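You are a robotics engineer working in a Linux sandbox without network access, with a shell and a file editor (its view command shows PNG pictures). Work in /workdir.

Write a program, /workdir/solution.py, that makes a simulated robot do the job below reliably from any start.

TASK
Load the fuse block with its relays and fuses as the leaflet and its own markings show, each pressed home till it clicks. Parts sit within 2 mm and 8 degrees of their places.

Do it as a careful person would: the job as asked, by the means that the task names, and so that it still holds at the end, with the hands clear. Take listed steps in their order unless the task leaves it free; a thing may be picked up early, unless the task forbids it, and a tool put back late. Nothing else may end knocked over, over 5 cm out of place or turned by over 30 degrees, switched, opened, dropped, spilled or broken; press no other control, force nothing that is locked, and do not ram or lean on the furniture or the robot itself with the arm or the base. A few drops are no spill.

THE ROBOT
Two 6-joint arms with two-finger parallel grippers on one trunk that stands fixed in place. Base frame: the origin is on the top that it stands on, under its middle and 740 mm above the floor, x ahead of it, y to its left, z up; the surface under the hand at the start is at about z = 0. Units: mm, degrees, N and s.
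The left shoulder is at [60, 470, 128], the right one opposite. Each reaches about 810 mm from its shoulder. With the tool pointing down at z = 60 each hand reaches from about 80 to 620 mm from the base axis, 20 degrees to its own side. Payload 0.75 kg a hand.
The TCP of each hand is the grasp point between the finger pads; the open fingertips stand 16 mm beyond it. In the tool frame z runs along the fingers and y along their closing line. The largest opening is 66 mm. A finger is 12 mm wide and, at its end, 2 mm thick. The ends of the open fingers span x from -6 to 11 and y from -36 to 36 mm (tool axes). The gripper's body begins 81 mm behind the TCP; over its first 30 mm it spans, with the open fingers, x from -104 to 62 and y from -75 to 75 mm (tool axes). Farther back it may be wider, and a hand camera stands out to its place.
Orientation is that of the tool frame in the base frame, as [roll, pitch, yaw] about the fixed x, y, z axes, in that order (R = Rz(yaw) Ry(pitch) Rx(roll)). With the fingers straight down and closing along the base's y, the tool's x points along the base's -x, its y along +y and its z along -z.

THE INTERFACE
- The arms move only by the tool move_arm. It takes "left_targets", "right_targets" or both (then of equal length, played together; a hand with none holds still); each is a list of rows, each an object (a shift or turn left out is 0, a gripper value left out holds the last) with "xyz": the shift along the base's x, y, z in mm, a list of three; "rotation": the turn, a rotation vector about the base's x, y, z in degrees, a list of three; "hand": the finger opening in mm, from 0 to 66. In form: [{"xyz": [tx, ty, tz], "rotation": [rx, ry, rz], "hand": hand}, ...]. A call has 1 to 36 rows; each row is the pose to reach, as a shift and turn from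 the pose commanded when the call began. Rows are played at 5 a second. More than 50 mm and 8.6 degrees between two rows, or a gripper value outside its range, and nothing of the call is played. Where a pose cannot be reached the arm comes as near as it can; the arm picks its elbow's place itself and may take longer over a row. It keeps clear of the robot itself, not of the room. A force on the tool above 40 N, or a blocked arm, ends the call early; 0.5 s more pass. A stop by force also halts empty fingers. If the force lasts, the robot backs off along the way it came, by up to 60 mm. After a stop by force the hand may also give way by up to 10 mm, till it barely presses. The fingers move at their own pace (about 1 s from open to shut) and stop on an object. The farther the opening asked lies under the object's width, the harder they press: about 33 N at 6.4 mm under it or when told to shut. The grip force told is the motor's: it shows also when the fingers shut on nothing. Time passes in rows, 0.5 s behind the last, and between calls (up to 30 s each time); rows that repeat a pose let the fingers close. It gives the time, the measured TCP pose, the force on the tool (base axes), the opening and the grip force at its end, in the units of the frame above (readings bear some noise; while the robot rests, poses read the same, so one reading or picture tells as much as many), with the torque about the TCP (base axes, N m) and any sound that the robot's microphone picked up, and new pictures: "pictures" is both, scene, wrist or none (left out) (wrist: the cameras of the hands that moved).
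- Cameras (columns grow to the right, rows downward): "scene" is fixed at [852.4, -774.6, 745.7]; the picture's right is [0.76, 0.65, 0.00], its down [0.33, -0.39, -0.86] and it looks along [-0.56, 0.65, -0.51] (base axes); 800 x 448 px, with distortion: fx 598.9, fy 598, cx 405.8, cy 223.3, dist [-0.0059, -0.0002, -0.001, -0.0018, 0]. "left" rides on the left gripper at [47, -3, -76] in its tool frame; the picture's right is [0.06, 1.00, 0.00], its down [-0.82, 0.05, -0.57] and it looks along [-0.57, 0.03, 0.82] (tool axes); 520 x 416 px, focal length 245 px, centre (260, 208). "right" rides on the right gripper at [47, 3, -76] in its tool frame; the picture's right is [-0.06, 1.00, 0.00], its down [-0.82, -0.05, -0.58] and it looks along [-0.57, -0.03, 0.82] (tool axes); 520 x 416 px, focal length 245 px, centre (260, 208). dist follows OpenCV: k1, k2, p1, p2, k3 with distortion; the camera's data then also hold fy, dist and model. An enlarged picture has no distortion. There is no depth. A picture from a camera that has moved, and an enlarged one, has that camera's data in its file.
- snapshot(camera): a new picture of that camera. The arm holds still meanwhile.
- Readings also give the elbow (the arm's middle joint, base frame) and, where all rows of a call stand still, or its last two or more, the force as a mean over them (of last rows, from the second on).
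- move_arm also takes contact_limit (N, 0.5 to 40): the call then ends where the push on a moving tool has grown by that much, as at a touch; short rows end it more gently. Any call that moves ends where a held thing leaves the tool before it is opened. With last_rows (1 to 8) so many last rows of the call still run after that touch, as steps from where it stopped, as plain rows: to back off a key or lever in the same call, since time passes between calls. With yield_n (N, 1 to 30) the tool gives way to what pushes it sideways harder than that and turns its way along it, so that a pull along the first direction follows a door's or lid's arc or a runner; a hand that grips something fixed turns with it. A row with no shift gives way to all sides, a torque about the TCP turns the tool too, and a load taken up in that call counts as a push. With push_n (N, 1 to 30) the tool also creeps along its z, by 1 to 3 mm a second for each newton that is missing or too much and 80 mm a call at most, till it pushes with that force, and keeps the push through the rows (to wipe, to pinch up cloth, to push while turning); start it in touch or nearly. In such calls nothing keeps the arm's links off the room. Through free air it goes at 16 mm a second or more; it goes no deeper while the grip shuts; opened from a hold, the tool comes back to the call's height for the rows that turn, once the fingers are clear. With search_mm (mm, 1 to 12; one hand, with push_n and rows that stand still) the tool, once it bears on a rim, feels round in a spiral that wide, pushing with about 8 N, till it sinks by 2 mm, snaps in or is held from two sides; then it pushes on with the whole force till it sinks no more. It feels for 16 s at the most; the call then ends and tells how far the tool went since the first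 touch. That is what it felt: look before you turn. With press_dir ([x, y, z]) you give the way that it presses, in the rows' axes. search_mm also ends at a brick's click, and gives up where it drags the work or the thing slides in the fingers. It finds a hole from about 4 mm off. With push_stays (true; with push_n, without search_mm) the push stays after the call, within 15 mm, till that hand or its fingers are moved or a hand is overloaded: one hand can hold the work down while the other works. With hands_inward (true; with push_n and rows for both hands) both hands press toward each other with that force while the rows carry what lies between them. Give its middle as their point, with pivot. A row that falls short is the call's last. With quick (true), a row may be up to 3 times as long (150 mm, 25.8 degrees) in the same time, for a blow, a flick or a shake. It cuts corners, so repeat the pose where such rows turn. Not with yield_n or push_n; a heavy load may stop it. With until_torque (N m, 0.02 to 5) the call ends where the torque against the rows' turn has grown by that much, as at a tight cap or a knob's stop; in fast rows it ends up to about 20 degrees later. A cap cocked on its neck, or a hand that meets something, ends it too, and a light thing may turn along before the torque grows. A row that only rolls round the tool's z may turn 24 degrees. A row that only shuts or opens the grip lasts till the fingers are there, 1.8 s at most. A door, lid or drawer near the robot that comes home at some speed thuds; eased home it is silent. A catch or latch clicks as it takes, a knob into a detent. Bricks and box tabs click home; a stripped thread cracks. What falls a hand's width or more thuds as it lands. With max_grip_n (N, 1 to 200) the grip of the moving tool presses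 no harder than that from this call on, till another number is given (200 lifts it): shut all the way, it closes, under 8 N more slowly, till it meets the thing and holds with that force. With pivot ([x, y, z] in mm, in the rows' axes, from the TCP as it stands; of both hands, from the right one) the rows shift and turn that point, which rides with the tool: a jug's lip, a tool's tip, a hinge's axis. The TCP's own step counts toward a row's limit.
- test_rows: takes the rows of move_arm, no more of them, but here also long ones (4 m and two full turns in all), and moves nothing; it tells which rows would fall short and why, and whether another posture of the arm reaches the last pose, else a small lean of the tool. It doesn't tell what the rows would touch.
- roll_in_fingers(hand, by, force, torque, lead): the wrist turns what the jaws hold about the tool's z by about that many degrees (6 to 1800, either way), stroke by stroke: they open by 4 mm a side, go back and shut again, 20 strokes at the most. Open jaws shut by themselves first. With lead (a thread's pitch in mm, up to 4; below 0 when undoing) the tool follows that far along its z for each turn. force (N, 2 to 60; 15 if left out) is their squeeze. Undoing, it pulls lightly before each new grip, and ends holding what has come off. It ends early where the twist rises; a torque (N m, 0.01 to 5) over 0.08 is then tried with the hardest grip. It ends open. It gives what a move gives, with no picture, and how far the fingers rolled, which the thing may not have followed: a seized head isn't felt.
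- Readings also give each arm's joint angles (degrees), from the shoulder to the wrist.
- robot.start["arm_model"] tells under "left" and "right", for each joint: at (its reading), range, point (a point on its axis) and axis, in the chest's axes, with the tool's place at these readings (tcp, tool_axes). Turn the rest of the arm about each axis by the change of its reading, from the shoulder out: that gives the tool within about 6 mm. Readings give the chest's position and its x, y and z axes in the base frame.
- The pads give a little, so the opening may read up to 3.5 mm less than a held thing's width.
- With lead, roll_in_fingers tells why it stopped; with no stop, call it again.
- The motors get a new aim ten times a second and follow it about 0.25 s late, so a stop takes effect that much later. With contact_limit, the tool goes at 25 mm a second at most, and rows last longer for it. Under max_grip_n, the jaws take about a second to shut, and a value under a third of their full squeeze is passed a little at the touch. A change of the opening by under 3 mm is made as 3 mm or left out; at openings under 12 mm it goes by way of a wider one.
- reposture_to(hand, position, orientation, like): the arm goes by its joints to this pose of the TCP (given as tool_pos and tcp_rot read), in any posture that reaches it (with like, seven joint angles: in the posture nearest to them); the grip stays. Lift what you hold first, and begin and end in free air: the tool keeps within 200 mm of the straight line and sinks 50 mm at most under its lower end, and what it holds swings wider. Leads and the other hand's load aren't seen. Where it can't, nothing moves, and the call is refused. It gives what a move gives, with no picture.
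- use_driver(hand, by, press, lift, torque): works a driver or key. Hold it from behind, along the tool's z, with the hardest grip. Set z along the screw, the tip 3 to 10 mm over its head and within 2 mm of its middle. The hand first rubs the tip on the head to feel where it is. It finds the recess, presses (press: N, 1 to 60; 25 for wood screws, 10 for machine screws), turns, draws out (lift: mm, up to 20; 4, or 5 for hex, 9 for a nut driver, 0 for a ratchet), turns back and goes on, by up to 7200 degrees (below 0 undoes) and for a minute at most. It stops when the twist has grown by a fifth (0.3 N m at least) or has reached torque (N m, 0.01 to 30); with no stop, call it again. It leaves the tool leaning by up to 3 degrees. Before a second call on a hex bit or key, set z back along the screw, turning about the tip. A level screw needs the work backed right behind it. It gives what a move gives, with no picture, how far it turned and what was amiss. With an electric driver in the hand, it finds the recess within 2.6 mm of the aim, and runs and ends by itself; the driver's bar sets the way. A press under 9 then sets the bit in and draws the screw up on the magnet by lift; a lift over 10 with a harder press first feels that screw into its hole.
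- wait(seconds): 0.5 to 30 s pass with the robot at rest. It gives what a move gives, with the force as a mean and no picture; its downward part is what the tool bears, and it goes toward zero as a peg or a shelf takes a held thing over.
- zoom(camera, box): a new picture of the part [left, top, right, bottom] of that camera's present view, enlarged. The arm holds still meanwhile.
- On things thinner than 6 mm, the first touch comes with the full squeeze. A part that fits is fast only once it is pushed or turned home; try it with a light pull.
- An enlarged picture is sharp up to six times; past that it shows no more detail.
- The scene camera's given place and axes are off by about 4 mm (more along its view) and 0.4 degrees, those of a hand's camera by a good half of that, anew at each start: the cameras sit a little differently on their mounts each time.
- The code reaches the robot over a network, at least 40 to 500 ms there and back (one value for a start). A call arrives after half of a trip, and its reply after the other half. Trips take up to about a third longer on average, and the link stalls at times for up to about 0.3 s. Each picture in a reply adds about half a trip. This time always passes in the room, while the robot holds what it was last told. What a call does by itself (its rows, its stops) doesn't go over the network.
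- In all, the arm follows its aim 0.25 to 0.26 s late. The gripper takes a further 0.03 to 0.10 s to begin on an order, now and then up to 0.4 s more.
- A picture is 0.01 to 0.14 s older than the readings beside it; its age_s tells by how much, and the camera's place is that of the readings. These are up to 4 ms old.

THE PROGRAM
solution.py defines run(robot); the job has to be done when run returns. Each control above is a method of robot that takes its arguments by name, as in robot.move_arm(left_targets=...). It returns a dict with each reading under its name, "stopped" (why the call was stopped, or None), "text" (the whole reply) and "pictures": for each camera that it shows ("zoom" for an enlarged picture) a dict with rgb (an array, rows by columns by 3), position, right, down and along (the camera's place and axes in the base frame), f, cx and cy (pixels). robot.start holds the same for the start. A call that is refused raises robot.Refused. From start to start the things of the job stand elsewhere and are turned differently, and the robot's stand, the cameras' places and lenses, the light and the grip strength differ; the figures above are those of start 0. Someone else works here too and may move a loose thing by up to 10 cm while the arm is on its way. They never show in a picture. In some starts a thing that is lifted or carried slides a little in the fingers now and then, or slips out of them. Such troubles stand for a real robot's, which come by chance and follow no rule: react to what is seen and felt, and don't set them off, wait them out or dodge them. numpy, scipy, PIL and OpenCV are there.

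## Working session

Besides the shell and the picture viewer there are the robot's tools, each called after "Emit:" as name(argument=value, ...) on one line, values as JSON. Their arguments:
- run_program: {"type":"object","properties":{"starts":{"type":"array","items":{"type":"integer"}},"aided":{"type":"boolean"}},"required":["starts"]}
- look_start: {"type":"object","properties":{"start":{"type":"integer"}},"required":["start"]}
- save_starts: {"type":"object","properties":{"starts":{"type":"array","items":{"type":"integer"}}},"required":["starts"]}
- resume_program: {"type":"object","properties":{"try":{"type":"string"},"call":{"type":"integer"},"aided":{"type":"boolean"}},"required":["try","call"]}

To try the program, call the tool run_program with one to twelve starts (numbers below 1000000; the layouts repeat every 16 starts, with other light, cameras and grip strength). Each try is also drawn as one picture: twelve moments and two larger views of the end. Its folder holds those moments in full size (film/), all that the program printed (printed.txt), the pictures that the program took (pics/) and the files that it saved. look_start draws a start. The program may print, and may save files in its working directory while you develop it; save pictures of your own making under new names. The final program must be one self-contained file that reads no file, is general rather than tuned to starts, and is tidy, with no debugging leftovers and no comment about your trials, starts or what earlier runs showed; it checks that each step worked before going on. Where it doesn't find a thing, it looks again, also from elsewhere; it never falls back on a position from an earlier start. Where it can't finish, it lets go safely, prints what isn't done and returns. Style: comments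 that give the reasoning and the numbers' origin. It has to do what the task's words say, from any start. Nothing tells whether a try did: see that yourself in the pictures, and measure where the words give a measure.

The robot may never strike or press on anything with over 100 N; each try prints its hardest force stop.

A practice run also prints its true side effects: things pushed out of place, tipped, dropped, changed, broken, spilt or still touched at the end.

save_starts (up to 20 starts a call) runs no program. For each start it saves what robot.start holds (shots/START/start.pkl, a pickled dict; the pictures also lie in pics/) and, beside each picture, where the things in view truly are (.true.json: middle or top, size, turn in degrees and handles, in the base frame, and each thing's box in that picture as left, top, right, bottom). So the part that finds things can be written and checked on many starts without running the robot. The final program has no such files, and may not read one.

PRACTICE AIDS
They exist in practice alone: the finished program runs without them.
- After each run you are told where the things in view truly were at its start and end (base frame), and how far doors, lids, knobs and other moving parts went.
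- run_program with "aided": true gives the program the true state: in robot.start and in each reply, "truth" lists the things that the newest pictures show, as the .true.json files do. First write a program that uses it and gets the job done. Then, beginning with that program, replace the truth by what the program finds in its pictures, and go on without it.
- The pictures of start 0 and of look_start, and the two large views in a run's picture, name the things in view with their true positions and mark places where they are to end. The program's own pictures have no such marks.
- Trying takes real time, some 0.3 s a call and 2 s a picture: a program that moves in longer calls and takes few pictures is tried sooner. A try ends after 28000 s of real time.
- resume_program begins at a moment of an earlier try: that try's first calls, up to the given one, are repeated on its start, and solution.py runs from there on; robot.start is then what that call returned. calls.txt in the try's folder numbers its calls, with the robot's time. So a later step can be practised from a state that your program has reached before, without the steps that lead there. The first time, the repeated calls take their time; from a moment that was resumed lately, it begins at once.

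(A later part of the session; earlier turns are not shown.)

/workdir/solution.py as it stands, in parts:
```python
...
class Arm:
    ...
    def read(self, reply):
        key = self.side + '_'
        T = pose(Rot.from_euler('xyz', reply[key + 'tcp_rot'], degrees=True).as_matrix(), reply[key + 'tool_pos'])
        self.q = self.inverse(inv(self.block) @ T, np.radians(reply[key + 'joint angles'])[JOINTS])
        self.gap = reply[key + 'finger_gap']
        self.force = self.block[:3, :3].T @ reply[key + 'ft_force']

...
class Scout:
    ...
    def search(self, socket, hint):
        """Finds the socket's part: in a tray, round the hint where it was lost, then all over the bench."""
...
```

```bash
cd /workdir && sed -n 520,1000p solution.py
```

```text
def rectangle(half, k):
    """A light rectangle in a dark border 4 mm wide."""
    return blur((abs(plane((0, 0, 0), half + 4, k)[..., :2]) < half).all(2).astype('f4'), .5 * k)


def match_outline(view, T, kind, colour, floor):
    """Fits a lying or upturned body to the patch of this colour near the point on the floor, seen from
    above.  Gives the correlation and one of the poses that have this outline."""
    k, found = 2, []
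    for R in (turn('x', 180), turn('x', 90), turn('y', 90)):
        half = abs(R[:3, :3]) @ (*kind.size[:2], kind.body) / 2
        for yaw in range(0, 180, 5):
            P = shift(*floor) @ shift(0, 0, 2 * half[2]) @ turn('z', yaw)
            plan = likeness(blur(view.plan(T @ P, (0, 0, 0), half[:2] + 28, k, view.rgb), 1), colour)
            # The grain keeps a faint patch from correlating as well as a plain one.
            grain = np.random.default_rng(0).normal(0, .12, plan.shape).astype('f4')
            score, at = best_match(plan + grain, rectangle(half[:2], k))
            found.append((score, P @ shift(*at / k, -half[2]) @ R @ shift(0, 0, kind.body / 2)))
    return max(found, key=lambda f: f[0])


def find_pocket(view, T, kind, pocket):
    """Where an empty pocket lies that is expected at that pose: a dark hole in the light tray."""
    k, half = 3, np.array(kind.size[:2]) / 2 + 1.5
    plan = view.plan(T @ at_height(pocket, TRAY_TOP), (0, 0, 0), half + 22, k)
    score, at = best_match(np.maximum(plan, .75 * np.percentile(plan, 70)), -rectangle(half, k))
    return pocket @ shift(*at / k, 0) if score > .5 else pocket


# ---------------------------------------------------------------------- the arms

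JOINTS = [0, 1, 3, 4, 5, 6]  # the third of the seven readings is no joint
TIP = 16  # the fingertips stand so far beyond the TCP
STRETCH = 598  # wrist to shoulder: 606 is a straight elbow, where nothing can be steered
# Friction and weight stop each joint short of its aim: by about the first row when it has been
# turning back, by the second when forward.  Each move improves these figures.
LAGS = np.radians([[-.2, -2.4, -.85, -.2, -.2, -.15], [.2, 0, 0, .2, .2, .15]])
STIFFNESS = np.array([200, 220, 350, 65, 85, 70]) * 1000.  # N mm for each radian that a joint is off its aim


class Listening:
    """The robot, with an ear for a click in any of its replies."""

    def __init__(self, robot):
        self.robot, self.start, self.Refused = robot, robot.start, robot.Refused
        self.clicked = False  # since this was last cleared

    def __getattr__(self, control):
        def call(**arguments):
            reply = getattr(self.robot, control)(**arguments)
            self.clicked |= any(line.startswith('heard') and ('snap' in line or 'click' in line)
                                for line in reply['text'].split('\n'))
            return reply
        return call


class Arm:
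    """One arm, steered by its true pose, which it learns from its pictures of the block."""

    def __init__(self, robot, side):
        self.robot, self.side = robot, side
        start = robot.start
        model = start['arm_model'][side]
        chest = pose(Rot.from_matrix(np.array(start['chest axes']).T).as_matrix(), start['chest position'])
        self.zero = np.radians(model['at'])[JOINTS]
        self.limits = np.radians(model['range'])[JOINTS]
        self.points = apply(chest, np.array(model['point'])[JOINTS])
        self.axes = np.array(model['axis'])[JOINTS] @ chest[:3, :3].T
        self.axes /= np.linalg.norm(self.axes, axis=1)[:, None]
        self.home = chest @ pose(Rot.from_matrix(np.array(model['tool_axes']).T).as_matrix(), model['tcp'])
        self.wrist = apply(inv(self.home), self.points[4])
        self.block = np.eye(4)  # the block's pose in the base frame, once it is found
        self.sightings, self.weights, self.misplaced = [], None, np.zeros(6)
        self.read(start)
        self.aim = None  # the joint angles last commanded
        self.halted = False  # whether the last call was stopped or fell short
        self.shut = False  # whether the fingers were last told to shut
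        self.lags, self.sense = LAGS.copy(), np.ones(6, int)
        self.mount = inv(self.forward(self.q)[0]) @ View(start['pictures'][side]).given
        # It rests beside its own shoulder and above what stands there, a 200 mm can at the most.
        self.rest = self.inverse(shift(260, 370 * np.sign(self.points[1][1]), 260) @ turn('y', 180), self.q)

    def forward(self, q):
        """The tool's pose at these joint angles, and its Jacobian."""
        T, points, axes = inv(self.block), [], []
        for point, axis, angle in zip(self.points, self.axes, q - self.zero):
            points.append(apply(T, point))
            axes.append(T[:3, :3] @ axis)
            R = cv2.Rodrigues(axis * angle)[0]
            T = T @ pose(R, point - R @ point)
        T = T @ self.home
        return T, np.vstack([np.cross(axes, T[:3, 3] - np.array(points)).T, np.transpose(axes)])

    def inverse(self, goal, q):
        q, weight = np.array(q, float), np.array([1, 1, 1, 200, 200, 200])  # the hand is 200 long
        for _ in range(60):
            T, J = self.forward(q)
            miss = difference(goal, T) * weight
            if abs(miss).max() < 1e-3:
                break
            J = J * weight[:, None]
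            step = np.linalg.solve(J.T @ J + np.eye(6), J.T @ miss)
            q = np.clip(q + step * min(1, .3 / (abs(step).max() + 1e-12)), *self.limits.T)
        return q

    def read(self, reply):
        key = self.side + '_'
        T = pose(Rot.from_euler('xyz', reply[key + 'tcp_rot'], degrees=True).as_matrix(), reply[key + 'tool_pos'])
        self.q = self.inverse(inv(self.block) @ T, np.radians(reply[key + 'joint angles'])[JOINTS])
        self.gap = reply[key + 'finger_gap']
        self.force = self.block[:3, :3].T @ reply[key + 'ft_force']

    # The true joint angles differ from those read by fixed offsets (1 degree near the shoulder, up
    # to 5 in the wrist), by a part that changes with the posture, and by the 10 mm or so that the
    # scene camera misplaced the block.  A Gaussian process over the sightings holds all three.

    @staticmethod
    def covariance(qa, qb):
        near = np.exp(-((qa[:, None] - qb) ** 2).sum(2) / (2 * .45 ** 2))
        return np.kron(1 + .1 * near, np.diag(np.radians([1, 1, 1.3, 2.5, 2, 3]) ** 2))

    def learn(self, camera):
        """Takes in where the camera truly is now.  The newest sighting is matched exactly."""
        earlier, spread = self.sightings[-39:], np.array([8, 8, 2, 0, 0, 0])
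        for _ in range(3):  # the errors are too large for one linear step
            offset = self.offset(self.q)
            T, J = self.forward(self.q + offset)
            self.sightings = earlier + [(self.q, J, difference(camera @ inv(self.mount), T) + J @ offset + self.misplaced)]
            qs, Js, errors = map(np.array, zip(*self.sightings))
            J, S = block_diag(*Js), np.tile(np.diag(spread), (len(qs), 1))
            noise = np.diag([np.radians(.3) ** 2] * 6 * len(earlier) + [1e-9] * 6)
            weights = np.linalg.solve(J @ (self.covariance(qs, qs) + noise) @ J.T + S @ S.T, errors.ravel())
            misplaced = spread * (S.T @ weights)
            self.block = self.block @ shift(*(self.misplaced - misplaced)[:3])
            self.misplaced, self.weights = misplaced, (qs, J.T @ weights)

    def offset(self, q):
        if self.weights is None:
            return np.zeros(6)
        qs, weights = self.weights
        return self.covariance(q[None], qs) @ weights

    def tool(self):
        return self.forward(self.q + self.offset(self.q))[0]

    def camera(self):
        return self.tool() @ self.mount

    def joints(self, T, near):
        """The readings at which the tool truly has the pose T."""
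        true = q = self.inverse(T, near)
        for _ in range(3):
            q = true - self.offset(q)
        return q

    def shoulder(self):
        return apply(inv(self.block), self.points[1])

    def stretch(self, T):
        return np.linalg.norm(apply(T, self.wrist) - self.shoulder())

    def within_reach(self, T):
        """T, drawn level toward the shoulder as far as the arm's length asks."""
        way = apply(T, self.wrist) - self.shoulder()
        level = np.hypot(*way[:2])
        over = max(0, level - np.sqrt(max(STRETCH ** 2 - way[2] ** 2, 0)))
        return shift(*(-way[:2] * over / level), 0) @ T

    def posture(self, T):
        """The joint angles for T with the wrist well bent and no joint near its stop; None if there are none."""
        for roll in (0, -2, 2):
            q = self.inverse(T, np.r_[self.zero[:5], roll])
            if abs(self.forward(q)[0] - T).max() < .01 and (abs(q[:, None] - self.limits) > .1).all():
                return q if q[4] > .3 and abs(q[3]) < 1.6 else None
        return None

    def down(self, tilt):
        """Fingers down and closing along v, the camera on the shoulder's side; the tilt leans
        the hand toward the shoulder, which lengthens the reach."""
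        return turn('z', 0 if self.shoulder()[0] > 0 else 180) @ turn('x', 180) @ turn('y', -tilt)

    def anchor(self):
        """Aims where the tool is.  Rows count from the last aim, which a push or a stop, of either arm,
        shifts by up to 35 mm without telling where; only reposture_to takes a pose outright."""
        T, like = self.block @ self.forward(self.q)[0], np.insert(np.degrees(self.q), 2, 0)
        self.aim = self.q.copy()
        try:
            self.read(self.robot.reposture_to(hand=self.side, position=T[:3, 3].tolist(), like=like.tolist(),
                                              orientation=Rot.from_matrix(T[:3, :3]).as_euler('xyz', degrees=True).tolist()))
        except self.robot.Refused:
            pass  # at the edge of its reach the robot has put its aim near the tool by itself

    def rows(self, path):
        origin = self.block @ self.forward(self.aim)[0]
        return [{'xyz': (T[:3, 3] - origin[:3, 3]).tolist(),
                 'rotation': np.degrees(to_twist(T @ inv(origin))[3:]).tolist()} for T in path]

    def play(self, aims, hand=None, **options):
        """Sends joint aims as rows, under the limits of 50 mm and 8.6 degrees; 21 rows are less than half a turn."""
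        path = [self.block @ self.forward(self.aim)[0]]
        for q in aims:
            path += between(path[-1], self.block @ self.forward(q)[0], 48, 8.4)
        for first in range(1, len(path), 21):
            rows = self.rows(path[first:first + 21])
            if hand is not None:
                rows[0]['hand'], self.shut = float(hand), hand == 0
            reply = self.robot.move_arm(**{self.side + '_targets': rows}, **options)
            self.read(reply)
            self.halted = bool(reply['stopped']) or 'out of reach' in reply['text']
            if self.halted:
                self.anchor()
                if 'left the tool' in (reply['stopped'] or ''):
                    raise Trouble('it slipped out of the fingers')
                return
            self.aim = self.inverse(inv(self.block) @ path[first:first + 21][-1], self.q)

    def leverage(self, q):
        """The shoulder's lag grows with the level distance of the wrist, which is 470 mm for LAGS."""
        level = np.hypot(*(apply(self.forward(q)[0], self.wrist) - self.shoulder())[:2])
        return np.array([1, level / 470, 1, 1, 1, 1])

    def lead(self, q):
        return self.lags[self.sense, range(6)] * self.leverage(q)

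    def move(self, *poses, step=30, **options):
        """Goes straight through the poses, step mm to a row.  Ends within 1 to 3 mm of the last."""
        aims, q, here = [], self.q, self.tool()
        for T in map(self.within_reach, poses):
            turned = np.zeros(6)  # how far each joint has gone in its present sense
            for i, on_the_way in enumerate(between(here, T, step, 6)):
                goal = self.joints(on_the_way, q)
                self.sense = np.where(abs(goal - q) > 3e-4, goal > q, self.sense)
                turned = np.where(turned * (goal - q) > 0, turned, 0) + goal - q
                if i == 0:
                    aims.append(q + self.lead(q))  # takes up the lags first, or the path would bend
                aims.append(goal + self.lead(goal))
                q = goal
            here = T
        self.play(aims + aims[-1:], **options)
        miss = np.linalg.norm((self.tool() - here)[:3, 3])
        if self.halted:
            return
        self.halted = miss > 14  # friction alone leaves 11 at the most
        if not self.halted:
            # More than half a degree at once comes from touching something, not from friction.
            short = np.clip(q - self.q, -.009, .009) * (abs(turned) > .003)
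            self.lags[self.sense, range(6)] += .5 * short / self.leverage(q)
            self.lags = np.clip(self.lags, LAGS - .008 - .6 * abs(LAGS), LAGS + .008 + .6 * abs(LAGS))
        if miss > 8:
            self.anchor()  # a blocked arm's aim is shifted too

    def rise(self, height):
        for extra in range(0, 50, 10):  # stretched out, the arm falls short
            if self.tool()[2, 3] > height - 6:
                return
            self.move(at_height(self.tool(), height + extra))
        raise Trouble(f'the {self.side} hand is caught')

    def aloft(self, T):
        """T, raised so that the hand is over all on the bench however the wrist is turned."""
        height = 220 + np.linalg.norm(self.wrist) - (T[2, :3] @ self.wrist)
        return self.within_reach(at_height(T, max(T[2, 3], height)))

    def swing(self, posture):
        """Rises and turns each joint evenly to these angles; a straight way could run into a joint's stop."""
        self.move(self.aloft(self.tool()))
        self.play(np.linspace(self.q, posture, int(abs(posture - self.q).max() / .1) + 2)[1:])

    def park(self):
        if abs(self.q - self.rest).max() > .1:
            self.swing(self.rest)

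    def clear_of_robot(self, hand, spare):
        """Whether these points of the hand keep off the arm's own foot and the trunk, which by test_rows take
        105 and 60 mm round their axes, and pass in front of the camera's pole that stands on the trunk."""
        hand, foot, trunk = apply(self.block, hand), self.points[1], (0, 0)
        return not ((apart(hand, foot) < 105 + spare) & (hand[:, 2] < 90)
                    | (apart(hand, trunk) < 60) & (hand[:, 2] < 50)
                    | (apart(hand, foot) > apart(trunk, foot) - 45) & (hand[:, 0] < 5 + 2 * spare)).any()

    def meets_robot(self, T):
        """Whether the arm would meet the robot's body on its way down to T, or 6 mm nearer to its foot."""
        inward = (self.shoulder() - T[:3, 3]) * [1, 1, 0]
        poses = at_height(self.tool(), 200), at_height(T, 200), T, shift(*6 * inward / np.linalg.norm(inward)) @ T
        path = [self.block @ self.forward(self.joints(self.within_reach(P), q))[0]
                for P, q in zip(poses, [self.q] + 3 * [self.posture(T)])]
        reply = self.robot.test_rows(**{self.side + '_targets': self.rows(path)})
        return "robot's body" in reply['text']

    def fingers(self, opening, newtons=200):
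        self.play([self.aim] * 3, hand=opening, max_grip_n=newtons)

    def holds(self):
        return self.shut and self.gap > 4

    def push_down(self, newtons, rows=1, **options):
        self.play([self.aim] * rows, push_n=newtons, press_dir=[0, 0, -1], **options)
        if not self.halted:
            self.anchor()

    def press(self, T):
        """Presses down from the pose T, ever harder, till it clicks; a fit takes up to 25 N, and the robot
        stops at 40.  Each joint is aimed past its place by what it will give under that force.  Merely
        aiming lower would tilt the hand by 5 degrees and add a quarter sideways, which jams the blades."""
        q = self.joints(T, self.q)
        give = -self.forward(q + self.offset(q))[1][2] / STIFFNESS
        for newtons in (8, 14, 19, 23, 27, 30, 33):
            self.play([q + newtons * give] * 4)
            if self.robot.clicked or self.halted or self.force[2] > 34:
                break
        self.play([self.q] * 2)

    def look(self, point=None, radius=None):
        """A picture from the hand's camera; with a point, enlarged round it."""
        if point is None:
            return View(self.robot.snapshot(camera=self.side)['pictures'][self.side])
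        box = View(self.robot.start['pictures'][self.side]).box(inv(self.camera()), point, radius)
        return View(self.robot.zoom(camera=self.side, box=box)['pictures']['zoom'])


# ---------------------------------------------------------------------- planning

# The gripper's body in the tool's frame: the camera's arm, the fingers' rail and the camera's front edge.
BODY = np.array([(x, y, z) for x in np.linspace(-104, 62, 9) for y in (-35, -12, 12, 35) for z in (-81, -111)]
                + [(x, y, -81) for x in (-35, -12, 12, 35) for y in (-75, -55, 55, 75)]
                + [(65, y, -63) for y in (-22, 0, 22)])
PAD = np.array([(x, 0, z) for x in np.arange(-5.5, 6) for z in np.arange(-3.5, TIP)])  # a point to each square mm
# The tool's turns in a part's frame, each with its tilt off the part's axis: with the fingers on two
# opposite sides of the part, or on its two ends, for one that lies along a wall.
GRIPS = ([(tilt, turn('z', roll) @ turn('x', 180) @ turn('y', -tilt))
          for roll in (0, 180, 90, 270) for tilt in range(-180, 180, 2)]
         + [(90, turn('z', roll) @ turn('x', end)) for roll in range(0, 360, 10) for end in (90, -90)])
SPOTS = np.array([(u, v, 0.) for v in (-165, -235) for u in range(-360, 361, 60)]  # bare bench: before the block
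                 + [(u, v, 0.) for u in (-460, -400, 400, 460) for v in range(-60, 181, 60)])  # and beyond the trays

# grip: the tool's pose in the part's frame.  goal: the part's pose afterwards; None to tumble it.
Transfer = namedtuple('Transfer', 'arm grip opening goal')


def finger_points(*gaps):
    """The fingers' outline in the tool's frame: 12 mm wide, 2 mm thick at the end, then thicker."""
    return np.array([(x, side * (gap / 2 + out), TIP - back) for gap in gaps for x in (-6, 6) for side in (-1, 1)
                     for back in (0, 8, 16, 32) for out in (0, 2 + .3 * back)])


def lean(T):
    """How far the fingers are from pointing straight down, in degrees."""
    return np.degrees(np.arccos(np.clip(-T[2, 2], -1, 1)))


class Bench:
    """What stands where, and which grips that leaves room for."""

    def __init__(self, arms):
        self.arms = arms
        self.loose = {}  # for each socket, its part's pose, while it is known and in no hand
        self.unread = set()  # the sockets whose parts were last found by their outline alone
        self.colours = {part: COLOURS[part.colour] for part in PARTS}  # until they are seen in this light
        self.pockets = []  # (kind, pose) of the pockets in which parts were found
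        self.done = set()
        self.failed = []  # (arm, tool pose) of the grips that did not work
        self.leaflet = LEAFLET

    def note(self, part, T, colour):
        """Takes in a part that was read in a tray, unless one is known to be there; pockets are 40 apart."""
        socket = next((s for s in SOCKETS if s.part == part and s not in self.done and s not in self.loose), None)
        if socket is None or any(np.hypot(*(T - other)[:2, 3]) < 22 for other in self.loose.values()):
            return
        self.forget(T)
        self.loose[socket], self.colours[part] = T, colour
        self.pockets.append((part.kind, T))

    def forget(self, pocket):
        self.pockets = [(kind, P) for kind, P in self.pockets if np.hypot(*(P - pocket)[:2, 3]) > 22]

    def parts(self):
        return [*((s.part, seat(s)) for s in self.done), *((s.part, T) for s, T in self.loose.items())]

    def tops(self, points, margin=0):
        """The height of what stands under each point."""
        spans = [corners(part.kind, T) for part, T in self.parts()]
        B = np.array([*FIXTURES, *((0, self.leaflet + back + 200, 340, 200, 20 + 2 * back) for back in range(0, 140, 10)),
                      *((*P.mean(0)[:2], *np.ptp(P, axis=0)[:2] / 2, P[:, 2].max()) for P in spans)])
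        return ((abs(np.array(points)[:, None, :2] - B[:, :2]) < B[:, 2:4] + margin).all(2) * B[:, 4]).max(1)

    def floor(self, point, margin=0):
        """The height of what a part at this point lies on; none lies on the leaflet."""
        return self.tops([point], margin)[0] if point[1] + margin < self.leaflet else 0

    def room(self, T, points, margin):
        P = apply(T, points)
        return (P[:, 2] - self.tops(P, margin)).min()

    def allows(self, arm, T, spare=20, opening=66):
        """Whether the arm can come down to the tool pose T, the last 25 mm straight."""
        return (max(arm.stretch(T), arm.stretch(shift(0, 0, 25) @ T)) < STRETCH - 6
                and arm.clear_of_robot(apply(T, np.vstack([BODY, finger_points(opening)])), spare)
                and self.room(T, BODY, 8) > 3
                and all(arm.posture(P) is not None for P in (T, arm.within_reach(at_height(T, max(T[2, 3], 130))))))

    def rested(self, kind, T, eye):
        """A lying part's pose, slid along the line of sight, where it is 8 mm uncertain, onto what is under it."""
        P, sight = corners(kind, T), T[:3, 3] - eye
        gap = P[:, 2].min() - self.floor(P.mean(0))
        return shift(*sight * -gap / sight[2]) @ T if abs(gap) < 8 and not standing(T) else T

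    def fit_grip(self, kind, R, ends):
        """The deepest grip with the turn R that suits the part's poses at both ends, and the fingers' opening."""
        width = abs(R[:3, 1]) @ kind.size
        depths = [width / 2] if abs(R[2, 1]) > .5 else kind.body * np.array([.5, .25, .75, .1, .9])
        if any(map(standing, ends)):
            # The fingers cross the part's axis half way down the grip, so that a push does not turn it.
            depth = (kind.stored - TRAY_TOP - 4.5 - 6 * np.sin(np.radians(lean(R)))) / 2
            depths = [depth] if all(map(standing, ends)) else [depth, depth + 3, depth + 6]
        for opening in (min(width + 20, 66), width + 12, width + 7):
            found = []
            for depth in depths:
                grip = shift(0, 0, -depth) @ R @ shift(0, 0, 10 - TIP)
                # A standing part leaves the fingertips 4.5 mm to spare; beside a lying one they all but touch.
                lack = max(((4.5 if standing(T) else 1) - self.room(T @ grip, finger_points(width, opening), 1))
                           / -(T @ grip)[2, 2] for T in ends)
                grip = grip @ shift(0, 0, -max(lack, 0))
                inside = abs(apply(grip, PAD) + [0, 0, kind.body / 2]) < np.array([*kind.size[:2], kind.body]) / 2
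                found.append((inside.all(1).sum(), grip))
            area, grip = max(found, key=lambda f: f[0])
            if area > 45:  # a third of the usual grip still holds a few grams
                return grip, opening
        return None, None

    def transfers(self, kind, source, goal, inserting=False):
        """The ways to bring a part from source to goal with one grip, the most upright first."""
        ends, ranked = [T for T in (source, goal) if T is not None], []
        for tilt, R in GRIPS:
            steepest = max(lean(T @ R) for T in ends)
            for arm in self.arms if steepest < 56 else ():
                # At a socket the camera is on the shoulder's side, whence it sees the deck and the part's top.
                if inserting and not (-22 < tilt and angle(R, arm.down(tilt)) < 1):
                    continue
                blind = not -110 < tilt <= 50  # the camera does not see the part's top
                if goal is None:  # leaning back now, the hand can tumble it farther
                    cost = steepest + abs(20 - np.degrees(np.arcsin((source @ R)[2, 0]))) * 2
                elif blind and standing(goal):
                    continue
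                else:
                    cost = steepest ** 2 / 30 + 8 * (arm.shoulder()[0] * source[0, 3] < 0) + 40 * blind
                stretch = max(arm.stretch(T @ R) for T in ends)
                if stretch > STRETCH + 30:
                    continue
                cost += max(stretch - 555, 0) ** 2 / 100  # over its last 40 mm the arm is ever harder to steer
                for other, T in self.failed:  # neither that grip again, nor soon one with its closing line
                    if np.linalg.norm((T - source)[:3, 3]) < 40:
                        cost += 30 * (other is arm and angle(T, source @ R) < 7) + 15 * (abs(T[:, 1] @ source @ R[:, 1]) > .9)
                ranked.append((cost, arm, R))
        for _, arm, R in sorted(ranked, key=lambda r: r[0]):
            grip, opening = self.fit_grip(kind, R, ends)
            if opening and all(self.allows(arm, T @ grip, 0 if standing(source) else 15, opening) for T in ends):
                yield Transfer(arm, grip, opening, goal)

    def direct(self, socket, source):
        return self.transfers(socket.part.kind, source, seat(socket), inserting=True)

    def empty_pockets(self, kind):
        """The poses in which a part of this kind could be stood in a pocket, the right way round first."""
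        empty = [P for k, P in self.pockets
                 if k == kind and all(np.hypot(*(P - T)[:2, 3]) > 30 for T in self.loose.values())]
        turns = (0, 90, 270, 180) if kind.size[0] == kind.size[1] else (0, 180)
        return [P @ turn('z', yaw) for yaw in turns for P in empty]

    def bare_spots(self, point, distance=0):
        """Places on the bench where a hand has room all round; first those so far from the point."""
        spots = [p for p, ahead in zip(SPOTS, apply(self.arms[0].block, SPOTS))
                 if ahead[0] > 110 and apart(ahead, (0, 0)) > 200 and self.tops([p], 40)[0] == 0
                 and all(apart(p, arm.shoulder()) > 230 for arm in self.arms)]
        return sorted(spots, key=lambda p: abs(apart(p, point) - distance))

    def lying_poses(self, kind, source):
        """Poses on the bare bench to which a part can be carried, on the side on which it lies now."""
        sides = sorted(ON_ITS_SIDES, key=lambda R: -R[2, :3] @ source[2, :3])[:1 if abs(source[2, 2]) < .7 else 4]
        return [at_height(shift(*p) @ turn('z', yaw) @ R @ shift(0, 0, kind.body / 2), abs(R[2, :3]) @ kind.size / 2)
                for p in self.bare_spots(source[:3, 3]) for R in sides for yaw in range(0, 360, 45)]
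```

```bash
cd /workdir && sed -n 1000,1330p solution.py
```

```text
                for p in self.bare_spots(source[:3, 3]) for R in sides for yaw in range(0, 360, 45)]

    def routes(self, socket, source):
        """The first moves by which a part can come to its socket, those of the shortest routes first."""
        kind = socket.part.kind
        self.leaflet = max(LEAFLET, corners(kind, source)[:, 1].max() + 20)  # it does not stand where the part lies
        if socket in self.unread:  # its blades may be at either end
            yield from self.transfers(kind._replace(size=(*kind.size[:2], 2 * kind.size[2] - kind.body)), source, None)
            return
        if source[2, 2] > .75:
            yield from self.direct(socket, source)
        pockets = [P for P in self.empty_pockets(kind) if not standing(source) or angle(P, source) > 45
                   or np.linalg.norm((P - source)[:3, 3]) > 15]
        leans = [next((lean(way.grip) for way in self.direct(socket, P)), 90) for P in pockets]
        if min(leans, default=90) == 90:  # the socket itself is blocked
            return
        by_pocket = (way for i in np.argsort(leans, kind='stable') for way in self.transfers(kind, source, pockets[i]))
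        by_bench = self.by_bench(kind, source, pockets)
        # To stand a lying part up the hand leans by 45 degrees, which takes the open bench.
        crowded = not standing(source) and self.tops([middle_of(kind, source)], 35)[0] > 0
        for ways in (by_bench, by_pocket) if crowded else (by_pocket, by_bench):
            yield from ways

    def by_bench(self, kind, source, pockets):
        for lying in self.lying_poses(kind, source) if any(self.transfers(kind, source, None)) else ():
            if any(self.transfers(kind, source, lying)) and any(any(self.transfers(kind, lying, P)) for P in pockets):
                yield from self.transfers(kind, source, lying)

    def next_of(self, waiting, arm):
        """Which of these sockets to load now: one whose part leaves room for the others.  The arm at work
        goes on if it can, with its farthest socket, so that its camera hangs over empty ones."""
        def first_way(socket):
            source = self.loose.pop(socket)
            way = next(self.direct(socket, source), None)
            self.loose[socket] = source
            return way

        ways = {s: first_way(s) for s in waiting if s in self.loose}
        ready = sorted((s for s in ways if ways[s]),
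                       key=lambda s: (ways[s].arm is not arm, s.u * np.sign(ways[s].arm.shoulder()[0])))
        for socket in ready:
            self.done.add(socket)
            harmless = all(first_way(other) for other in ready if other != socket)
            self.done.remove(socket)
            if harmless:
                return socket
        return (ready or waiting)[0]


# ------------------------------------------------------ getting about and finding

CLEAR = 88  # all that hangs from a hand travels at this height, 15 over the seated relays
GOOD_FACE = .75  # the right word explains over 0.85 of the contrast
GOOD_OUTLINE = .62  # a lying part correlates by 0.9, one with its blades up by 0.7, other patches by under 0.6


class Scout:
    """Moves the arms over the bench and finds out where things are."""

    def __init__(self, robot):
        self.robot = robot
        self.arms = [Arm(robot, 'left'), Arm(robot, 'right')]
        self.arm = None  # the one that is at work
        self.bench = Bench(self.arms)

    def use(self, arm):
        """Only one arm works at a time, so that they cannot meet.  With None, both rest."""
        if arm is not self.arm:
            if self.arm is not None:
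                self.arm.park()
            self.arm = arm
            if arm is not None:
                arm.anchor()

    def travel(self, T, hand=None):
        """Goes over everything to T, or to above it."""
        arm = self.arm
        hanging = 38 if arm.holds() else TIP  # a held relay's blades end 38 mm under the TCP
        height = CLEAR + max(hanging, *(-(BODY @ P[2, :3]).min() for P in (arm.tool(), T)))
        arm.rise(height)
        posture = arm.posture(T)
        if posture is not None and (abs(posture - arm.q).max() > 1.75 or angle(arm.tool(), T) > 75):
            arm.swing(arm.inverse(arm.aloft(T), posture))
            arm.move(arm.aloft(T), at_height(T, max(T[2, 3], height)), hand=hand)
        else:
            here = arm.tool()
            arm.move(at_height(here, max(here[2, 3], height)), at_height(T, max(T[2, 3], height)), hand=hand)

    def overlook(self, point, distance, arms=None):
        """Brings the point into the upper third of a hand's picture, which the fingers leave free.
        Tells whether an arm gets there."""
        for arm in arms or sorted(self.arms, key=lambda arm: np.linalg.norm(arm.shoulder() - point)):
            sight = apply(arm.mount, np.array([0, -.41, .91]) * distance)
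            for tilt in (*range(0, 61, 5), -10, -20, -30):
                T = shift(*point) @ arm.down(tilt) @ shift(*-sight)
                if self.bench.allows(arm, at_height(T, max(T[2, 3], CLEAR + TIP))):
                    self.use(arm)
                    self.travel(T, hand=66)
                    return True
        return False

    # ---- the block

    def find_block(self):
        """The block's pose in the base frame, from the scene camera or else from the hands'."""
        scene = View(self.robot.start['pictures']['scene'])
        middle = (250, 0)  # of the bench that both arms reach

        def enlarged(point, radius):
            box = scene.box(inv(scene.given), point, radius)
            return View(self.robot.zoom(camera='scene', box=box)['pictures']['zoom'])

        def confirmed(view, guess):
            T, letters = fit_deck(view, rough_deck(view, inv(view.given) @ guess), 10, 1)
            return at_height(aligned(view.given @ T, 2), 0) if letters >= 12 else None

        for guess in search_block(enlarged((*middle, DECK), 260), middle, 280):
            block = confirmed(enlarged(apply(guess, DECK_MIDDLE), 130), guess)
            if block is not None:
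                return block
        for arm in self.arms:
            self.use(arm)
            side = np.sign(arm.shoulder()[1])
            for x, y in ((250, 200), (170, 100), (300, 100)):
                arm.move(shift(x, y * side, 250) @ turn('z', 90 * side) @ turn('x', 180), hand=66)
                view = arm.look()
                for guess in search_block(view, middle, 280):
                    block = confirmed(view, guess)
                    if block is not None:
                        return block
        raise Trouble('the fuse block was not found')

    def see_block(self, rough=False):
        """Corrects the arm's idea of its pose by a picture of the deck."""
        arm = self.arm
        view, T = arm.look(), inv(arm.camera())
        T, letters = fit_deck(view, rough_deck(view, T), 15, 4) if rough else fit_deck(view, T, 3, .7)
        if letters < (10 if rough else 2):
            return False
        arm.learn(inv(T))
        return True

    def calibrate(self, arm):
        """Two good views of the deck, from two postures."""
        side, good = np.sign(arm.shoulder()[0]), 0
        for u, v, distance in ((50, -15, 210), (80, -15, 170), (20, -30, 200), (60, -45, 190), (90, 0, 220), (0, 0, 180)):
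            good += self.overlook((side * u, v, DECK), distance, [arm]) and self.see_block(rough=True)
            if good == 2:
                return
        raise Trouble(f'the {arm.side} camera could not read the block')

    # ---- the parts

    def survey(self, tray):
        """Reads the parts that stand in a tray, half of it to a picture."""
        if not self.overlook((*tray, 38), 190):
            return
        found = []
        for middle in np.add(tray, [(0, -55), (0, 55)]):
            found += spot_parts(self.arm.look((*middle, 38), 70), inv(self.arm.camera()), middle, (70, 75))
        for score, part, T, colour in sorted(found, key=lambda f: -f[0]):
            self.bench.note(part, T, colour)

    def measure(self, part, T, reach, slant=1.):
        """A part's pose, from a close picture of where it should be; None if it isn't there."""
        view, camera = self.arm.look(T[:3, 3], 16 + reach), self.arm.camera()
        # Its turn about the upright is open by 5 degrees, its slant by the given figure.
        spread = np.r_[8, 8, 8, np.maximum(5 * abs(T[2, :3]), slant)]
        seen, share = read_face(view, match_face(view, [inv(camera) @ T], part, reach, reach / 2), part, spread)
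        return camera @ seen if share > GOOD_FACE else None

    def look_for_strays(self, *where):
        """A picture in which the parts that are accounted for have lost their colours, and its T."""
        view, T = self.arm.look(*where), inv(self.arm.camera())
        for part, P in self.bench.parts():
            view.paint_out(T, corners(part.kind, P, 3))
        return view, T

    def scan(self, part, middle):
        """Points near middle at which the part may lie, by its colour, as (score, point)."""
        if not self.overlook(middle, 240):
            return []
        view, T = self.look_for_strays()
        # Its middle is about 10 mm over what it lies on: the bench, a tray or the deck.
        spots = [spot for z in (10, 30, 50)
                 for spot in spot_colour(view, T, part.kind, self.bench.colours[part], (*middle[:2], z))]
        return [(score, p) for score, p in spots if abs(self.bench.floor(p, -4) + 10 - p[2]) < 12]

    def outline(self, part, point):
        """How well a patch near the point has the part's colour and outline, and a pose that fits it."""
        if not self.overlook(point, 170):
            return 0, None
        view, T = self.look_for_strays(point, 50)
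        for _ in range(2):  # what it lies on is known only once its place is
            score, P = match_outline(view, T, part.kind, self.bench.colours[part], (*point[:2], self.bench.floor(point)))
            point = middle_of(part.kind, P)
        # Trays, pockets and cable are as white, grey or black as some relays.
        dull = np.ptp(COLOURS[part.colour]) < 35
        return 0 if dull and self.bench.floor(point) > 10 else score, P

    def read_at(self, part, point, reach, expected):
        """The part's pose if its lettering shows within reach of the point.  Tried are the expected poses, the
        level ones, and leaning ones that face the camera within 30 degrees, as they do from one side or other."""
        view, camera = self.arm.look(point, reach + 22), self.arm.camera()
        frontal = pose(Rot.align_vectors([camera[:3, 3] - point], [(0, 0, 1)])[0].as_matrix())
        leans = [frontal] + [frontal @ turn('z', side) @ turn('x', 30) for side in range(0, 360, 60)]
        turns = [R for yaw in (turn('z', yaw) for yaw in range(0, 360, 8))
                 for R in (yaw, *(yaw @ side for side in ON_ITS_SIDES), *(leaning @ yaw for leaning in leans))]
        poses = [inv(camera) @ T for T in expected + [shift(*point) @ R @ shift(0, 0, part.kind.body / 2) for R in turns]]
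        matches = match_face(view, [T for T in poses if facing(T) > .25], part, reach, 5 + reach / 3)
        # The same word, or one much like it, also stands on the deck and on other parts.
        words = np.array([(u, v, DECK, 6) for _, u, v in LABELS]
                         + [(*apply(P, (0, other.lift, 0)), 14) for other, P in self.bench.parts()])
        pixels, radii = view.project(inv(camera), words[:, :3]), words[:, 3]
        matches = [(score, T) for score, T in matches
                   if (apart(pixels, view.project(T, (0, part.lift, 0))) > radii * view.f / T[2, 3]).all()]
        seen, share = read_face(view, matches, part, (10, 10, 10, 8, 8, 8))
        return camera @ seen if share > .82 else None

    def viewpoints(self, point):
        """Takes a camera to six sides of the point in turn, as far as the arms reach."""
        unseen = list(range(0, 360, 60))
        for arm in sorted(self.arms, key=lambda arm: arm is not self.arm):
            views = []
            for yaw in unseen:
                # From 90 mm aside the point shows between the open fingers.
                T = at_height(shift(*point) @ turn('z', yaw) @ shift(90, 0, 0) @ turn('x', 180), CLEAR + TIP)
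                if self.bench.allows(arm, T) and self.bench.room(T, finger_points(66), 10) > 10:
                    views.append((arm.posture(T)[5], yaw, T))
            for _, yaw, T in sorted(views, key=lambda v: v[0]):
                self.use(arm)
                self.travel(T, hand=66)
                unseen.remove(yaw)
                if apart(point, DECK_MIDDLE) < 200:
                    self.see_block(rough=True)
                yield arm.camera()[:3, 3]

    def walk_round(self, part, point, reach):
        """The part's pose if it can be read near the point from any side."""
        sightings = []
        for eye in self.viewpoints(point):
            found = self.read_at(part, point, reach, sightings)
            if found is not None:
                # One picture leaves open which way a leaning top is tipped; a second from elsewhere tells.
                both = [self.bench.rested(part.kind, settled(P), eye) for P in (found, twin(found, eye))]
                sure = [P for P in both if any(angle(P, other) < 15 for other in sightings)]
                sightings = sorted(sure or sightings + both, key=lambda P: not level(P))
                if sure:
                    break
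        return sightings[0] if sightings else None

    def examine(self, socket, point, reach):
        """Notes the pose of the socket's part if it is near the point."""
        part = socket.part
        score, shape = self.outline(part, point)
        if score > GOOD_OUTLINE:
            point = middle_of(part.kind, shape)
        found = self.walk_round(part, point, reach)
        if found is not None:
            # With the wrist rolled round, the camera is up to 10 mm off; the view from above is truer.
            better = (point - middle_of(part.kind, found)) * (score > .8)
            self.bench.loose[socket] = shift(*better[:2], 0) @ found if np.hypot(*better[:2]) < 16 else found
        elif score > GOOD_OUTLINE:
            self.bench.loose[socket] = shape
            self.bench.unread.add(socket)

    def search_by_colour(self, socket, middles):
        """Follows up the six likeliest patches that show round these points."""
        tried = []
        for _, point in sorted((spot for p in middles for spot in self.scan(socket.part, p)), key=lambda s: -s[0]):
            if socket not in self.bench.loose and len(tried) < 6 and all(apart(point, p) > 20 for p in tried):
                tried.append(point)
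                self.examine(socket, point, 14)

    def search(self, socket, hint):
        """Finds the socket's part: in a tray, round the hint where it was lost, then all over the bench."""
        bench = self.bench
        bench.unread.discard(socket)
        for tray in TRAYS:
            if socket not in bench.loose and (hint is None or apart(hint, tray) < 160):
                self.survey(tray)
        # On a tray a white part shows by its lettering alone, and so does a black one on the block.
        if socket not in bench.loose and hint is not None and bench.floor(hint, 15) > 0:
            self.examine(socket, np.r_[hint[:2], min(bench.floor(hint, 15), CUBE.mouth) + 12], 32)
        # A picture covers 110 mm along u and 400 along v, and a part may bounce by 160.
        if socket not in bench.loose and hint is not None:
            self.search_by_colour(socket, np.r_[hint[:2], 10] + [(-110, 0, 0), (0, 50, 0), (0, -50, 0), (110, 0, 0)])
        if socket not in bench.loose:
            self.search_by_colour(socket, [(u, v, 10) for v in (0, -200) for u in range(-440, 441, 110)])
        if socket not in bench.loose:
            raise Trouble('it was not found')


# ----------------------------------------------------------------------- the job

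class Job(Scout):
    """Handles the parts, one at a time."""

    def __init__(self, robot):
        super().__init__(robot)
        self.hold = None  # the held part's pose in the tool's frame, where it is known
        self.jammed = set()  # the sockets whose parts have to come out again

    def plan(self, socket, source):
        for transfer in self.bench.routes(socket, source):
            self.use(transfer.arm)
            if not any(self.arm.meets_robot(T @ transfer.grip) for T in (source, transfer.goal) if T is not None):
                return transfer
        raise Trouble('no arm can take it where it lies')

    def pick(self, part, source, transfer):
        """Takes the part up, after checking in close pictures that the fingers are round it."""
        arm, grip, opening, goal = transfer
        self.bench.failed.append((arm, source @ grip))  # until it has worked
        # A lying part may be only 9 mm high, so there the fingertips go on down till they touch.
        bottom, leeway = (0, .25) if standing(source) else (-3, 1.3)
        self.travel(shift(0, 0, 25) @ above(source @ grip, 35), hand=opening)
        arm.move(above(source @ grip, 35), step=15)
        for attempt in range(8):
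            if goal is not None and facing(inv(arm.camera()) @ source) > .15:
                seen = self.measure(part, source, 12 if attempt == 0 else 5, 1 if level(source) else 5)
                if seen is None and attempt == 0:
                    raise Trouble('it is not where it was seen')
                source = source if seen is None else settled(seen)
            high = (arm.tool() - source @ grip)[2, 3]
            miss = np.r_[(arm.tool() - above(source @ grip, high))[:2, 3], high]
            if abs(miss).max() < 1.8 + leeway * attempt and abs(miss[:2] @ arm.tool()[:2, 1]) < 1.5 + .2 * attempt:
                break
            # The fingertips pass the top only when they are well in line.
            height = bottom if np.hypot(*miss[:2]) < (2.5 if high > 12 else 5) and high < 28 else 24
            arm.move(above(source @ grip, height), step=6, contact_limit=20)
```

```bash
cd /workdir && sed -n 1330,1610p solution.py
```

```text
            arm.move(above(source @ grip, height), step=6, contact_limit=20)
            if arm.halted and (arm.tool() - source @ grip)[2, 3] > 4:
                raise Trouble('something is in the way of the fingers')
        else:
            if goal is not None:
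                raise Trouble('the fingers could not be brought round it')
        self.hold = None if goal is None else inv(arm.tool()) @ source
        gently = not (standing(source) and level(source))  # out of its pocket, a finger may shut against a wall
        arm.fingers(0, 14 if gently else 200)
        if not (self.gripped(part.kind) if goal is not None and standing(goal) else arm.holds()):
            arm.fingers(opening)
            raise Trouble('the fingers did not close on it')
        self.bench.failed.pop()
        arm.move(shift(0, 0, 20) @ arm.tool(), step=8)
        if gently:
            arm.fingers(0)

    def gripped(self, kind):
        return abs(self.arm.gap + 1 - abs(self.hold[1, :2]) @ kind.size[:2]) < 3  # the pads give by about 1 mm

    def measure_held(self, part):
        """Brings the hold up to date, and tells whether it could.  The pads leave a part
        free only to slide between them and to turn about their closing line."""
        arm = self.arm
        if not self.gripped(part.kind):
            self.hold = None
            raise Trouble('it slipped in the fingers')
        view = arm.look(apply(arm.tool(), self.hold[:3, 3]), 24)
        square = aligned(self.hold, 1)
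        closing = abs(square[1, :3]) > .5
        spread = np.r_[np.where(closing, 3, 6), np.where(closing, 8, .4)]
        for swings, drops, reach in (((0,), (0,), 5), (range(-48, 49, 6), (0, 12), 12)):
            guesses = [inv(arm.mount) @ shift(0, 0, 8) @ turn('y', swing) @ shift(0, 0, -8) @ square @ shift(0, 0, -drop)
                       for swing in swings for drop in drops]
            matches = match_face(view, [T for T in guesses if facing(T) > .05], part, reach, reach / 2)
            seen, share = read_face(view, matches, part, spread)
            if share > .85:
                break
        if share > GOOD_FACE:
            self.hold = arm.mount @ seen
        return share > GOOD_FACE

    def check_hold(self, part):
        """As measure_held, which may fail only where the camera grazes the part's top."""
        if not self.measure_held(part) and facing(inv(self.arm.mount) @ self.hold) > .3:
            self.hold = None
            raise Trouble('its top no longer shows between the fingers')

    def tips(self, kind, goal):
        """Where the held part's lower end is, from where it is to be."""
        end = (0, 0, -kind.size[2])
        return apply(self.arm.tool() @ self.hold, end) - apply(goal, end)

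    def align(self, part, entry, by_deck):
        """Brings the part's lower end 4 mm over the opening, whose chamfer catches 1 mm to each side."""
        for attempt in range(8):
            if by_deck:
                self.see_block()
            self.check_hold(part)
            if self.bench.room(entry @ inv(self.hold), BODY, 5) < 8:  # it has yet to sink so far
                raise Trouble('it slid so far that the hand has no room')
            miss = self.tips(part.kind, entry)
            if np.hypot(*miss[:2]) < .8 + .15 * attempt and miss[2] < 7:
                return
            height = 4 if miss[2] < 25 and np.hypot(*miss[:2]) < 5 else 18
            self.arm.move(shift(0, 0, height) @ entry @ inv(self.hold), step=8)
        if np.linalg.norm(self.tips(part.kind, entry) - (0, 0, 4)) > 4:
            raise Trouble('it could not be brought over the opening')

    def release(self, opening):
        """The aim stays put while the fingers open: 5 N are enough to draw a fuse out again."""
        self.arm.fingers(opening)
        self.arm.move(shift(0, 0, 22) @ self.arm.tool(), step=8)

    # ---- into the socket

    def insert(self, socket):
        """Starts the held part in its socket and pushes."""
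        arm, part, kind = self.arm, socket.part, socket.part.kind
        entry = at_height(seat(socket), kind.mouth + kind.size[2])
        self.travel(entry @ inv(self.hold))
        self.robot.clicked = False
        for _ in range(4):
            self.align(part, entry, by_deck=True)
            arm.push_down(kind.push, search_mm=3)
            if self.robot.clicked or self.press_held(part, entry):
                return
            arm.move(shift(0, 0, 6 - self.tips(kind, entry)[2]) @ arm.tool(), step=8)
        raise Trouble('its blades did not find the slots')

    def press_held(self, part, entry):
        """Presses the held part home if its blades are in the slots, and tells whether they are.
        The push has slid them 1.5 mm to the slots' far end, and a part that leans by 4 degrees does
        not click.  So they are eased back to the middle, and the hand presses from straight over them."""
        arm, depth = self.arm, self.tips(part.kind, entry)[2]
        arm.move(shift(0, 0, depth + 2) @ entry @ inv(self.hold), step=3)
        for _ in range(3):
            self.see_block()
            self.measure_held(part)
            tips = self.tips(part.kind, entry)
            if tips[2] > -1.5 or np.hypot(*tips[:2]) > 3:
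                return False
            arm.press(shift(*tips[:2], min(tips[2], depth)) @ entry @ inv(self.hold))
            if self.robot.clicked:
                break
        return True

    def press_top(self, socket):
        """Presses a started part home with the shut fingertips, which cannot jam it sideways."""
        arm = self.arm
        R = arm.tool()[:3, :3]
        top = seat(socket) @ pose(R) @ shift(np.clip(23 * R[2, 0], -4, 4), 0, -TIP)  # their lower edge near its middle
        arm.move(shift(0, 0, 30) @ top)
        arm.fingers(0)
        for height in (14, 9):
            arm.move(shift(0, 0, height) @ top, step=8)
            self.see_block()
        arm.move(top, step=3)
        arm.press(top)
        arm.move(shift(0, 0, 22) @ arm.tool(), step=8)
        arm.fingers(socket.part.kind.size[1] + 15)

    def make_sure(self, socket):
        """From just above a part in its socket: presses it until it has clicked and is seen to be down."""
        for presses_left in (2, 1, 0):
            self.see_block()
            seen = self.measure(socket.part, shift(0, 0, 2) @ seat(socket), 8, slant=2)
            if seen is None or not in_socket(socket, seen):
                raise Trouble('it does not stand in its socket')
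            proud = (seen - seat(socket))[2, 3]
            # Before the click it stands 3 mm proud, and the camera tells that within 1.3 mm.
            if proud < 2.3 and self.robot.clicked:
                return
            if presses_left:
                self.robot.clicked = False
                self.press_top(socket)
        self.jammed.add(socket)
        raise Trouble('it would not click home')

    # ---- anywhere else, to take it afresh

    def stand(self, part, pocket):
        """Stands the held part in an empty pocket; gives its pose there."""
        arm, kind = self.arm, part.kind
        # From just over the other parts, the pocket is brought 30 degrees up the picture, past the held part.
        over = at_height(pocket, CUBE.stored + 8 + kind.size[2]) @ inv(self.hold)
        camera, mouth = over @ arm.mount, np.r_[pocket[:2, 3], TRAY_TOP]
        ray, way = (camera @ turn('x', 30))[:3, 2], mouth - camera[:3, 3]
        aside = shift(*(way - ray * way[2] / ray[2])) @ over
        self.travel(aside)
        arm.move(aside, step=15)
        view = arm.look(mouth, 44)
        entry = at_height(find_pocket(view, inv(arm.camera()), kind, pocket), TRAY_TOP + kind.size[2])
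        arm.move(at_height(entry @ inv(self.hold), over[2, 3]), step=15)
        self.align(part, entry, by_deck=False)
        for _ in range(2):  # the blades go in first, then the body
            arm.push_down(9, search_mm=5)
            tips = self.tips(kind, entry)
            if tips[2] < kind.stored - entry[2, 3] + 2:
                break
        if tips[2] > (kind.stored - entry[2, 3]) / 2 or np.hypot(*tips[:2]) > 12:
            self.bench.forget(pocket)
            raise Trouble('it did not go into the pocket')
        placed = arm.tool() @ self.hold
        self.release(arm.gap + 10)
        return at_height(aligned(placed, 2), kind.stored)

    def lay_down(self, T):
        """Lowers the held part from 12 mm over the tool pose T till it touches, and lets it go."""
        self.travel(T)
        self.arm.move(shift(0, 0, 12) @ T, step=10)
        self.arm.push_down(3, rows=10)
        self.release(min(self.arm.gap + 16, 66))

    def tumble(self):
        """Lays down a part whose lettering is hidden, with the hand far over, so that it falls on a side."""
        arm = self.arm
        for spot in self.bench.bare_spots(arm.shoulder(), 380):  # there the arm can look from all sides
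            for yaw in (0, 45, -45, 90, -90):
                T = shift(*spot[:2], 26) @ turn('z', yaw) @ arm.down(50)
                if self.bench.allows(arm, T) and not arm.meets_robot(T):
                    return self.lay_down(T)
        raise Trouble('there is no room to lay it down')

    def put_down(self, socket, goal):
        """Frees the hand: at the goal, or without one in a pocket or on the bench."""
        arm, part = self.arm, socket.part
        if goal is None and self.hold is not None:
            goal = next((P for P in self.bench.empty_pockets(part.kind)
                         if lean(P @ inv(self.hold)) < 56 and self.bench.allows(arm, P @ inv(self.hold))), None)
        if goal is None:
            self.tumble()
        elif standing(goal):
            self.bench.loose[socket] = self.stand(part, goal)
        else:
            self.lay_down(goal @ inv(self.hold))
            self.bench.loose[socket] = goal

    # ---- all of it

    def advance(self, socket, source):
        """Takes the part one move toward its seat.  Most need only one."""
        part, self.robot.clicked = socket.part, False
        transfer = self.plan(socket, source)
        if in_socket(socket, source) and socket not in self.jammed:
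            self.travel(source @ transfer.grip, hand=transfer.opening)
            self.arm.move(shift(0, 0, 22) @ source @ transfer.grip, step=10)
        else:
            self.pick(part, source, transfer)
            self.jammed.discard(socket)
            if transfer.goal is None or not in_socket(socket, transfer.goal):
                return self.put_down(socket, transfer.goal)
            self.insert(socket)
            self.release(part.kind.size[1] + 15)
        self.make_sure(socket)
        self.bench.done.add(socket)

    def attempt(self, socket, step, *arguments):
        """Takes a step, and tells whether it worked out."""
        try:
            step(socket, *arguments)
            return True
        except (Trouble, self.robot.Refused) as trouble:
            print(f'{name(socket.part)}: {trouble}')
            return False

    def load(self, sockets):
        """Loads these sockets.  After each move the hand is empty, and a part that got away is looked for
        at once, so that the hands can keep clear of it.  A lying part takes up to three moves."""
        bench, patience = self.bench, dict.fromkeys(sockets, 9)
        while waiting := [s for s in sockets if s not in bench.done and patience[s] > 0]:
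            socket, hint = bench.next_of(waiting, self.arm), None
            if socket in bench.loose:
                patience[socket] -= 1 if self.attempt(socket, self.advance, bench.loose.pop(socket)) else 2
                for _ in range(3):
                    if self.arm.holds():
                        self.attempt(socket, self.put_down, None)
                if self.arm.holds():
                    raise Trouble('the hand could not be freed')
                hint = self.arm.tool()[:3, 3]
            if socket not in bench.done and socket not in bench.loose and not self.attempt(socket, self.search, hint):
                patience[socket] = 0

    def run(self):
        for arm in (*self.arms, None):  # out of the scene camera's view
            self.use(arm)
        block = self.find_block()
        for arm in self.arms:
            arm.block = block
        for arm in sorted(self.arms, key=lambda arm: -arm.shoulder()[0]):
            self.calibrate(arm)
        for tray in TRAYS[::-1]:
            self.survey(tray)
        for kind in STEPS:
            self.load([s for s in SOCKETS if s.part.kind == kind])
        self.load(SOCKETS)  # with the trays empty, a part that fell among others may lie free

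    def let_go(self):
        """Lowers a part that is still held till it rests on whatever is under it, 80 mm to a call."""
        if self.arm is not None and self.arm.holds():
            for _ in range(int(self.arm.tool()[2, 3] / 80) + 1):
                self.arm.push_down(3, rows=25)
            self.release(min(self.arm.gap + 10, 66))

    def withdraw(self):
        self.use(None)


def run(robot):
    job = Job(Listening(robot))
    for stage in (job.run, job.let_go, job.withdraw):
        try:
            stage()
        except (Trouble, robot.Refused) as trouble:
            print(trouble)
    for socket in SOCKETS:
        if socket not in job.bench.done:
            print(f'Not done: the {name(socket.part)} is not home in its socket.')
```

```bash
cd /workdir && cat > tmp/unused.py <<'E'
import ast,re
src=open('solution.py').read(); t=ast.parse(src)
names=set()
for n in ast.walk(t):
    if isinstance(n,(ast.FunctionDef,ast.ClassDef)): names.add(n.name)
for n in t.body:
    if isinstance(n,ast.Assign):
        for x in ast.walk(n.targets[0]):
            if isinstance(x,ast.Name): names.add(x.id)
for n in sorted(names):
    if len(re.findall(r'\b'+n+r'\b',src))<2: print('unused top',n)
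for f in ast.walk(t):
    if isinstance(f,ast.FunctionDef):
        st={x.id for x in ast.walk(f) if isinstance(x,ast.Name) and isinstance(x.ctx,ast.Store)}|{a.arg for a in f.args.args}
        ld={x.id for x in ast.walk(f) if isinstance(x,ast.Name) and isinstance(x.ctx,ast.Load)}
        u=st-ld-{'_','self'}
        if u: print(f.name,u)
attrs=set(re.findall(r'self\.(\w+)',src))
for a in attrs:
    if len(re.findall(r'\.'+a+r'\b',src))<2 and not re.search(r'def '+a,src): print('attr',a)
print(max(map(len,src.splitlines())))
print([ (i+1,l.strip()) for i,l in enumerate(src.splitlines()) if re.search(r'#.*\b(trial|tries|runs?|starts?)\b',l)])
E
python tmp/unused.py
```

```text
unused top __getattr__
survey {'score'}
129
[]
```

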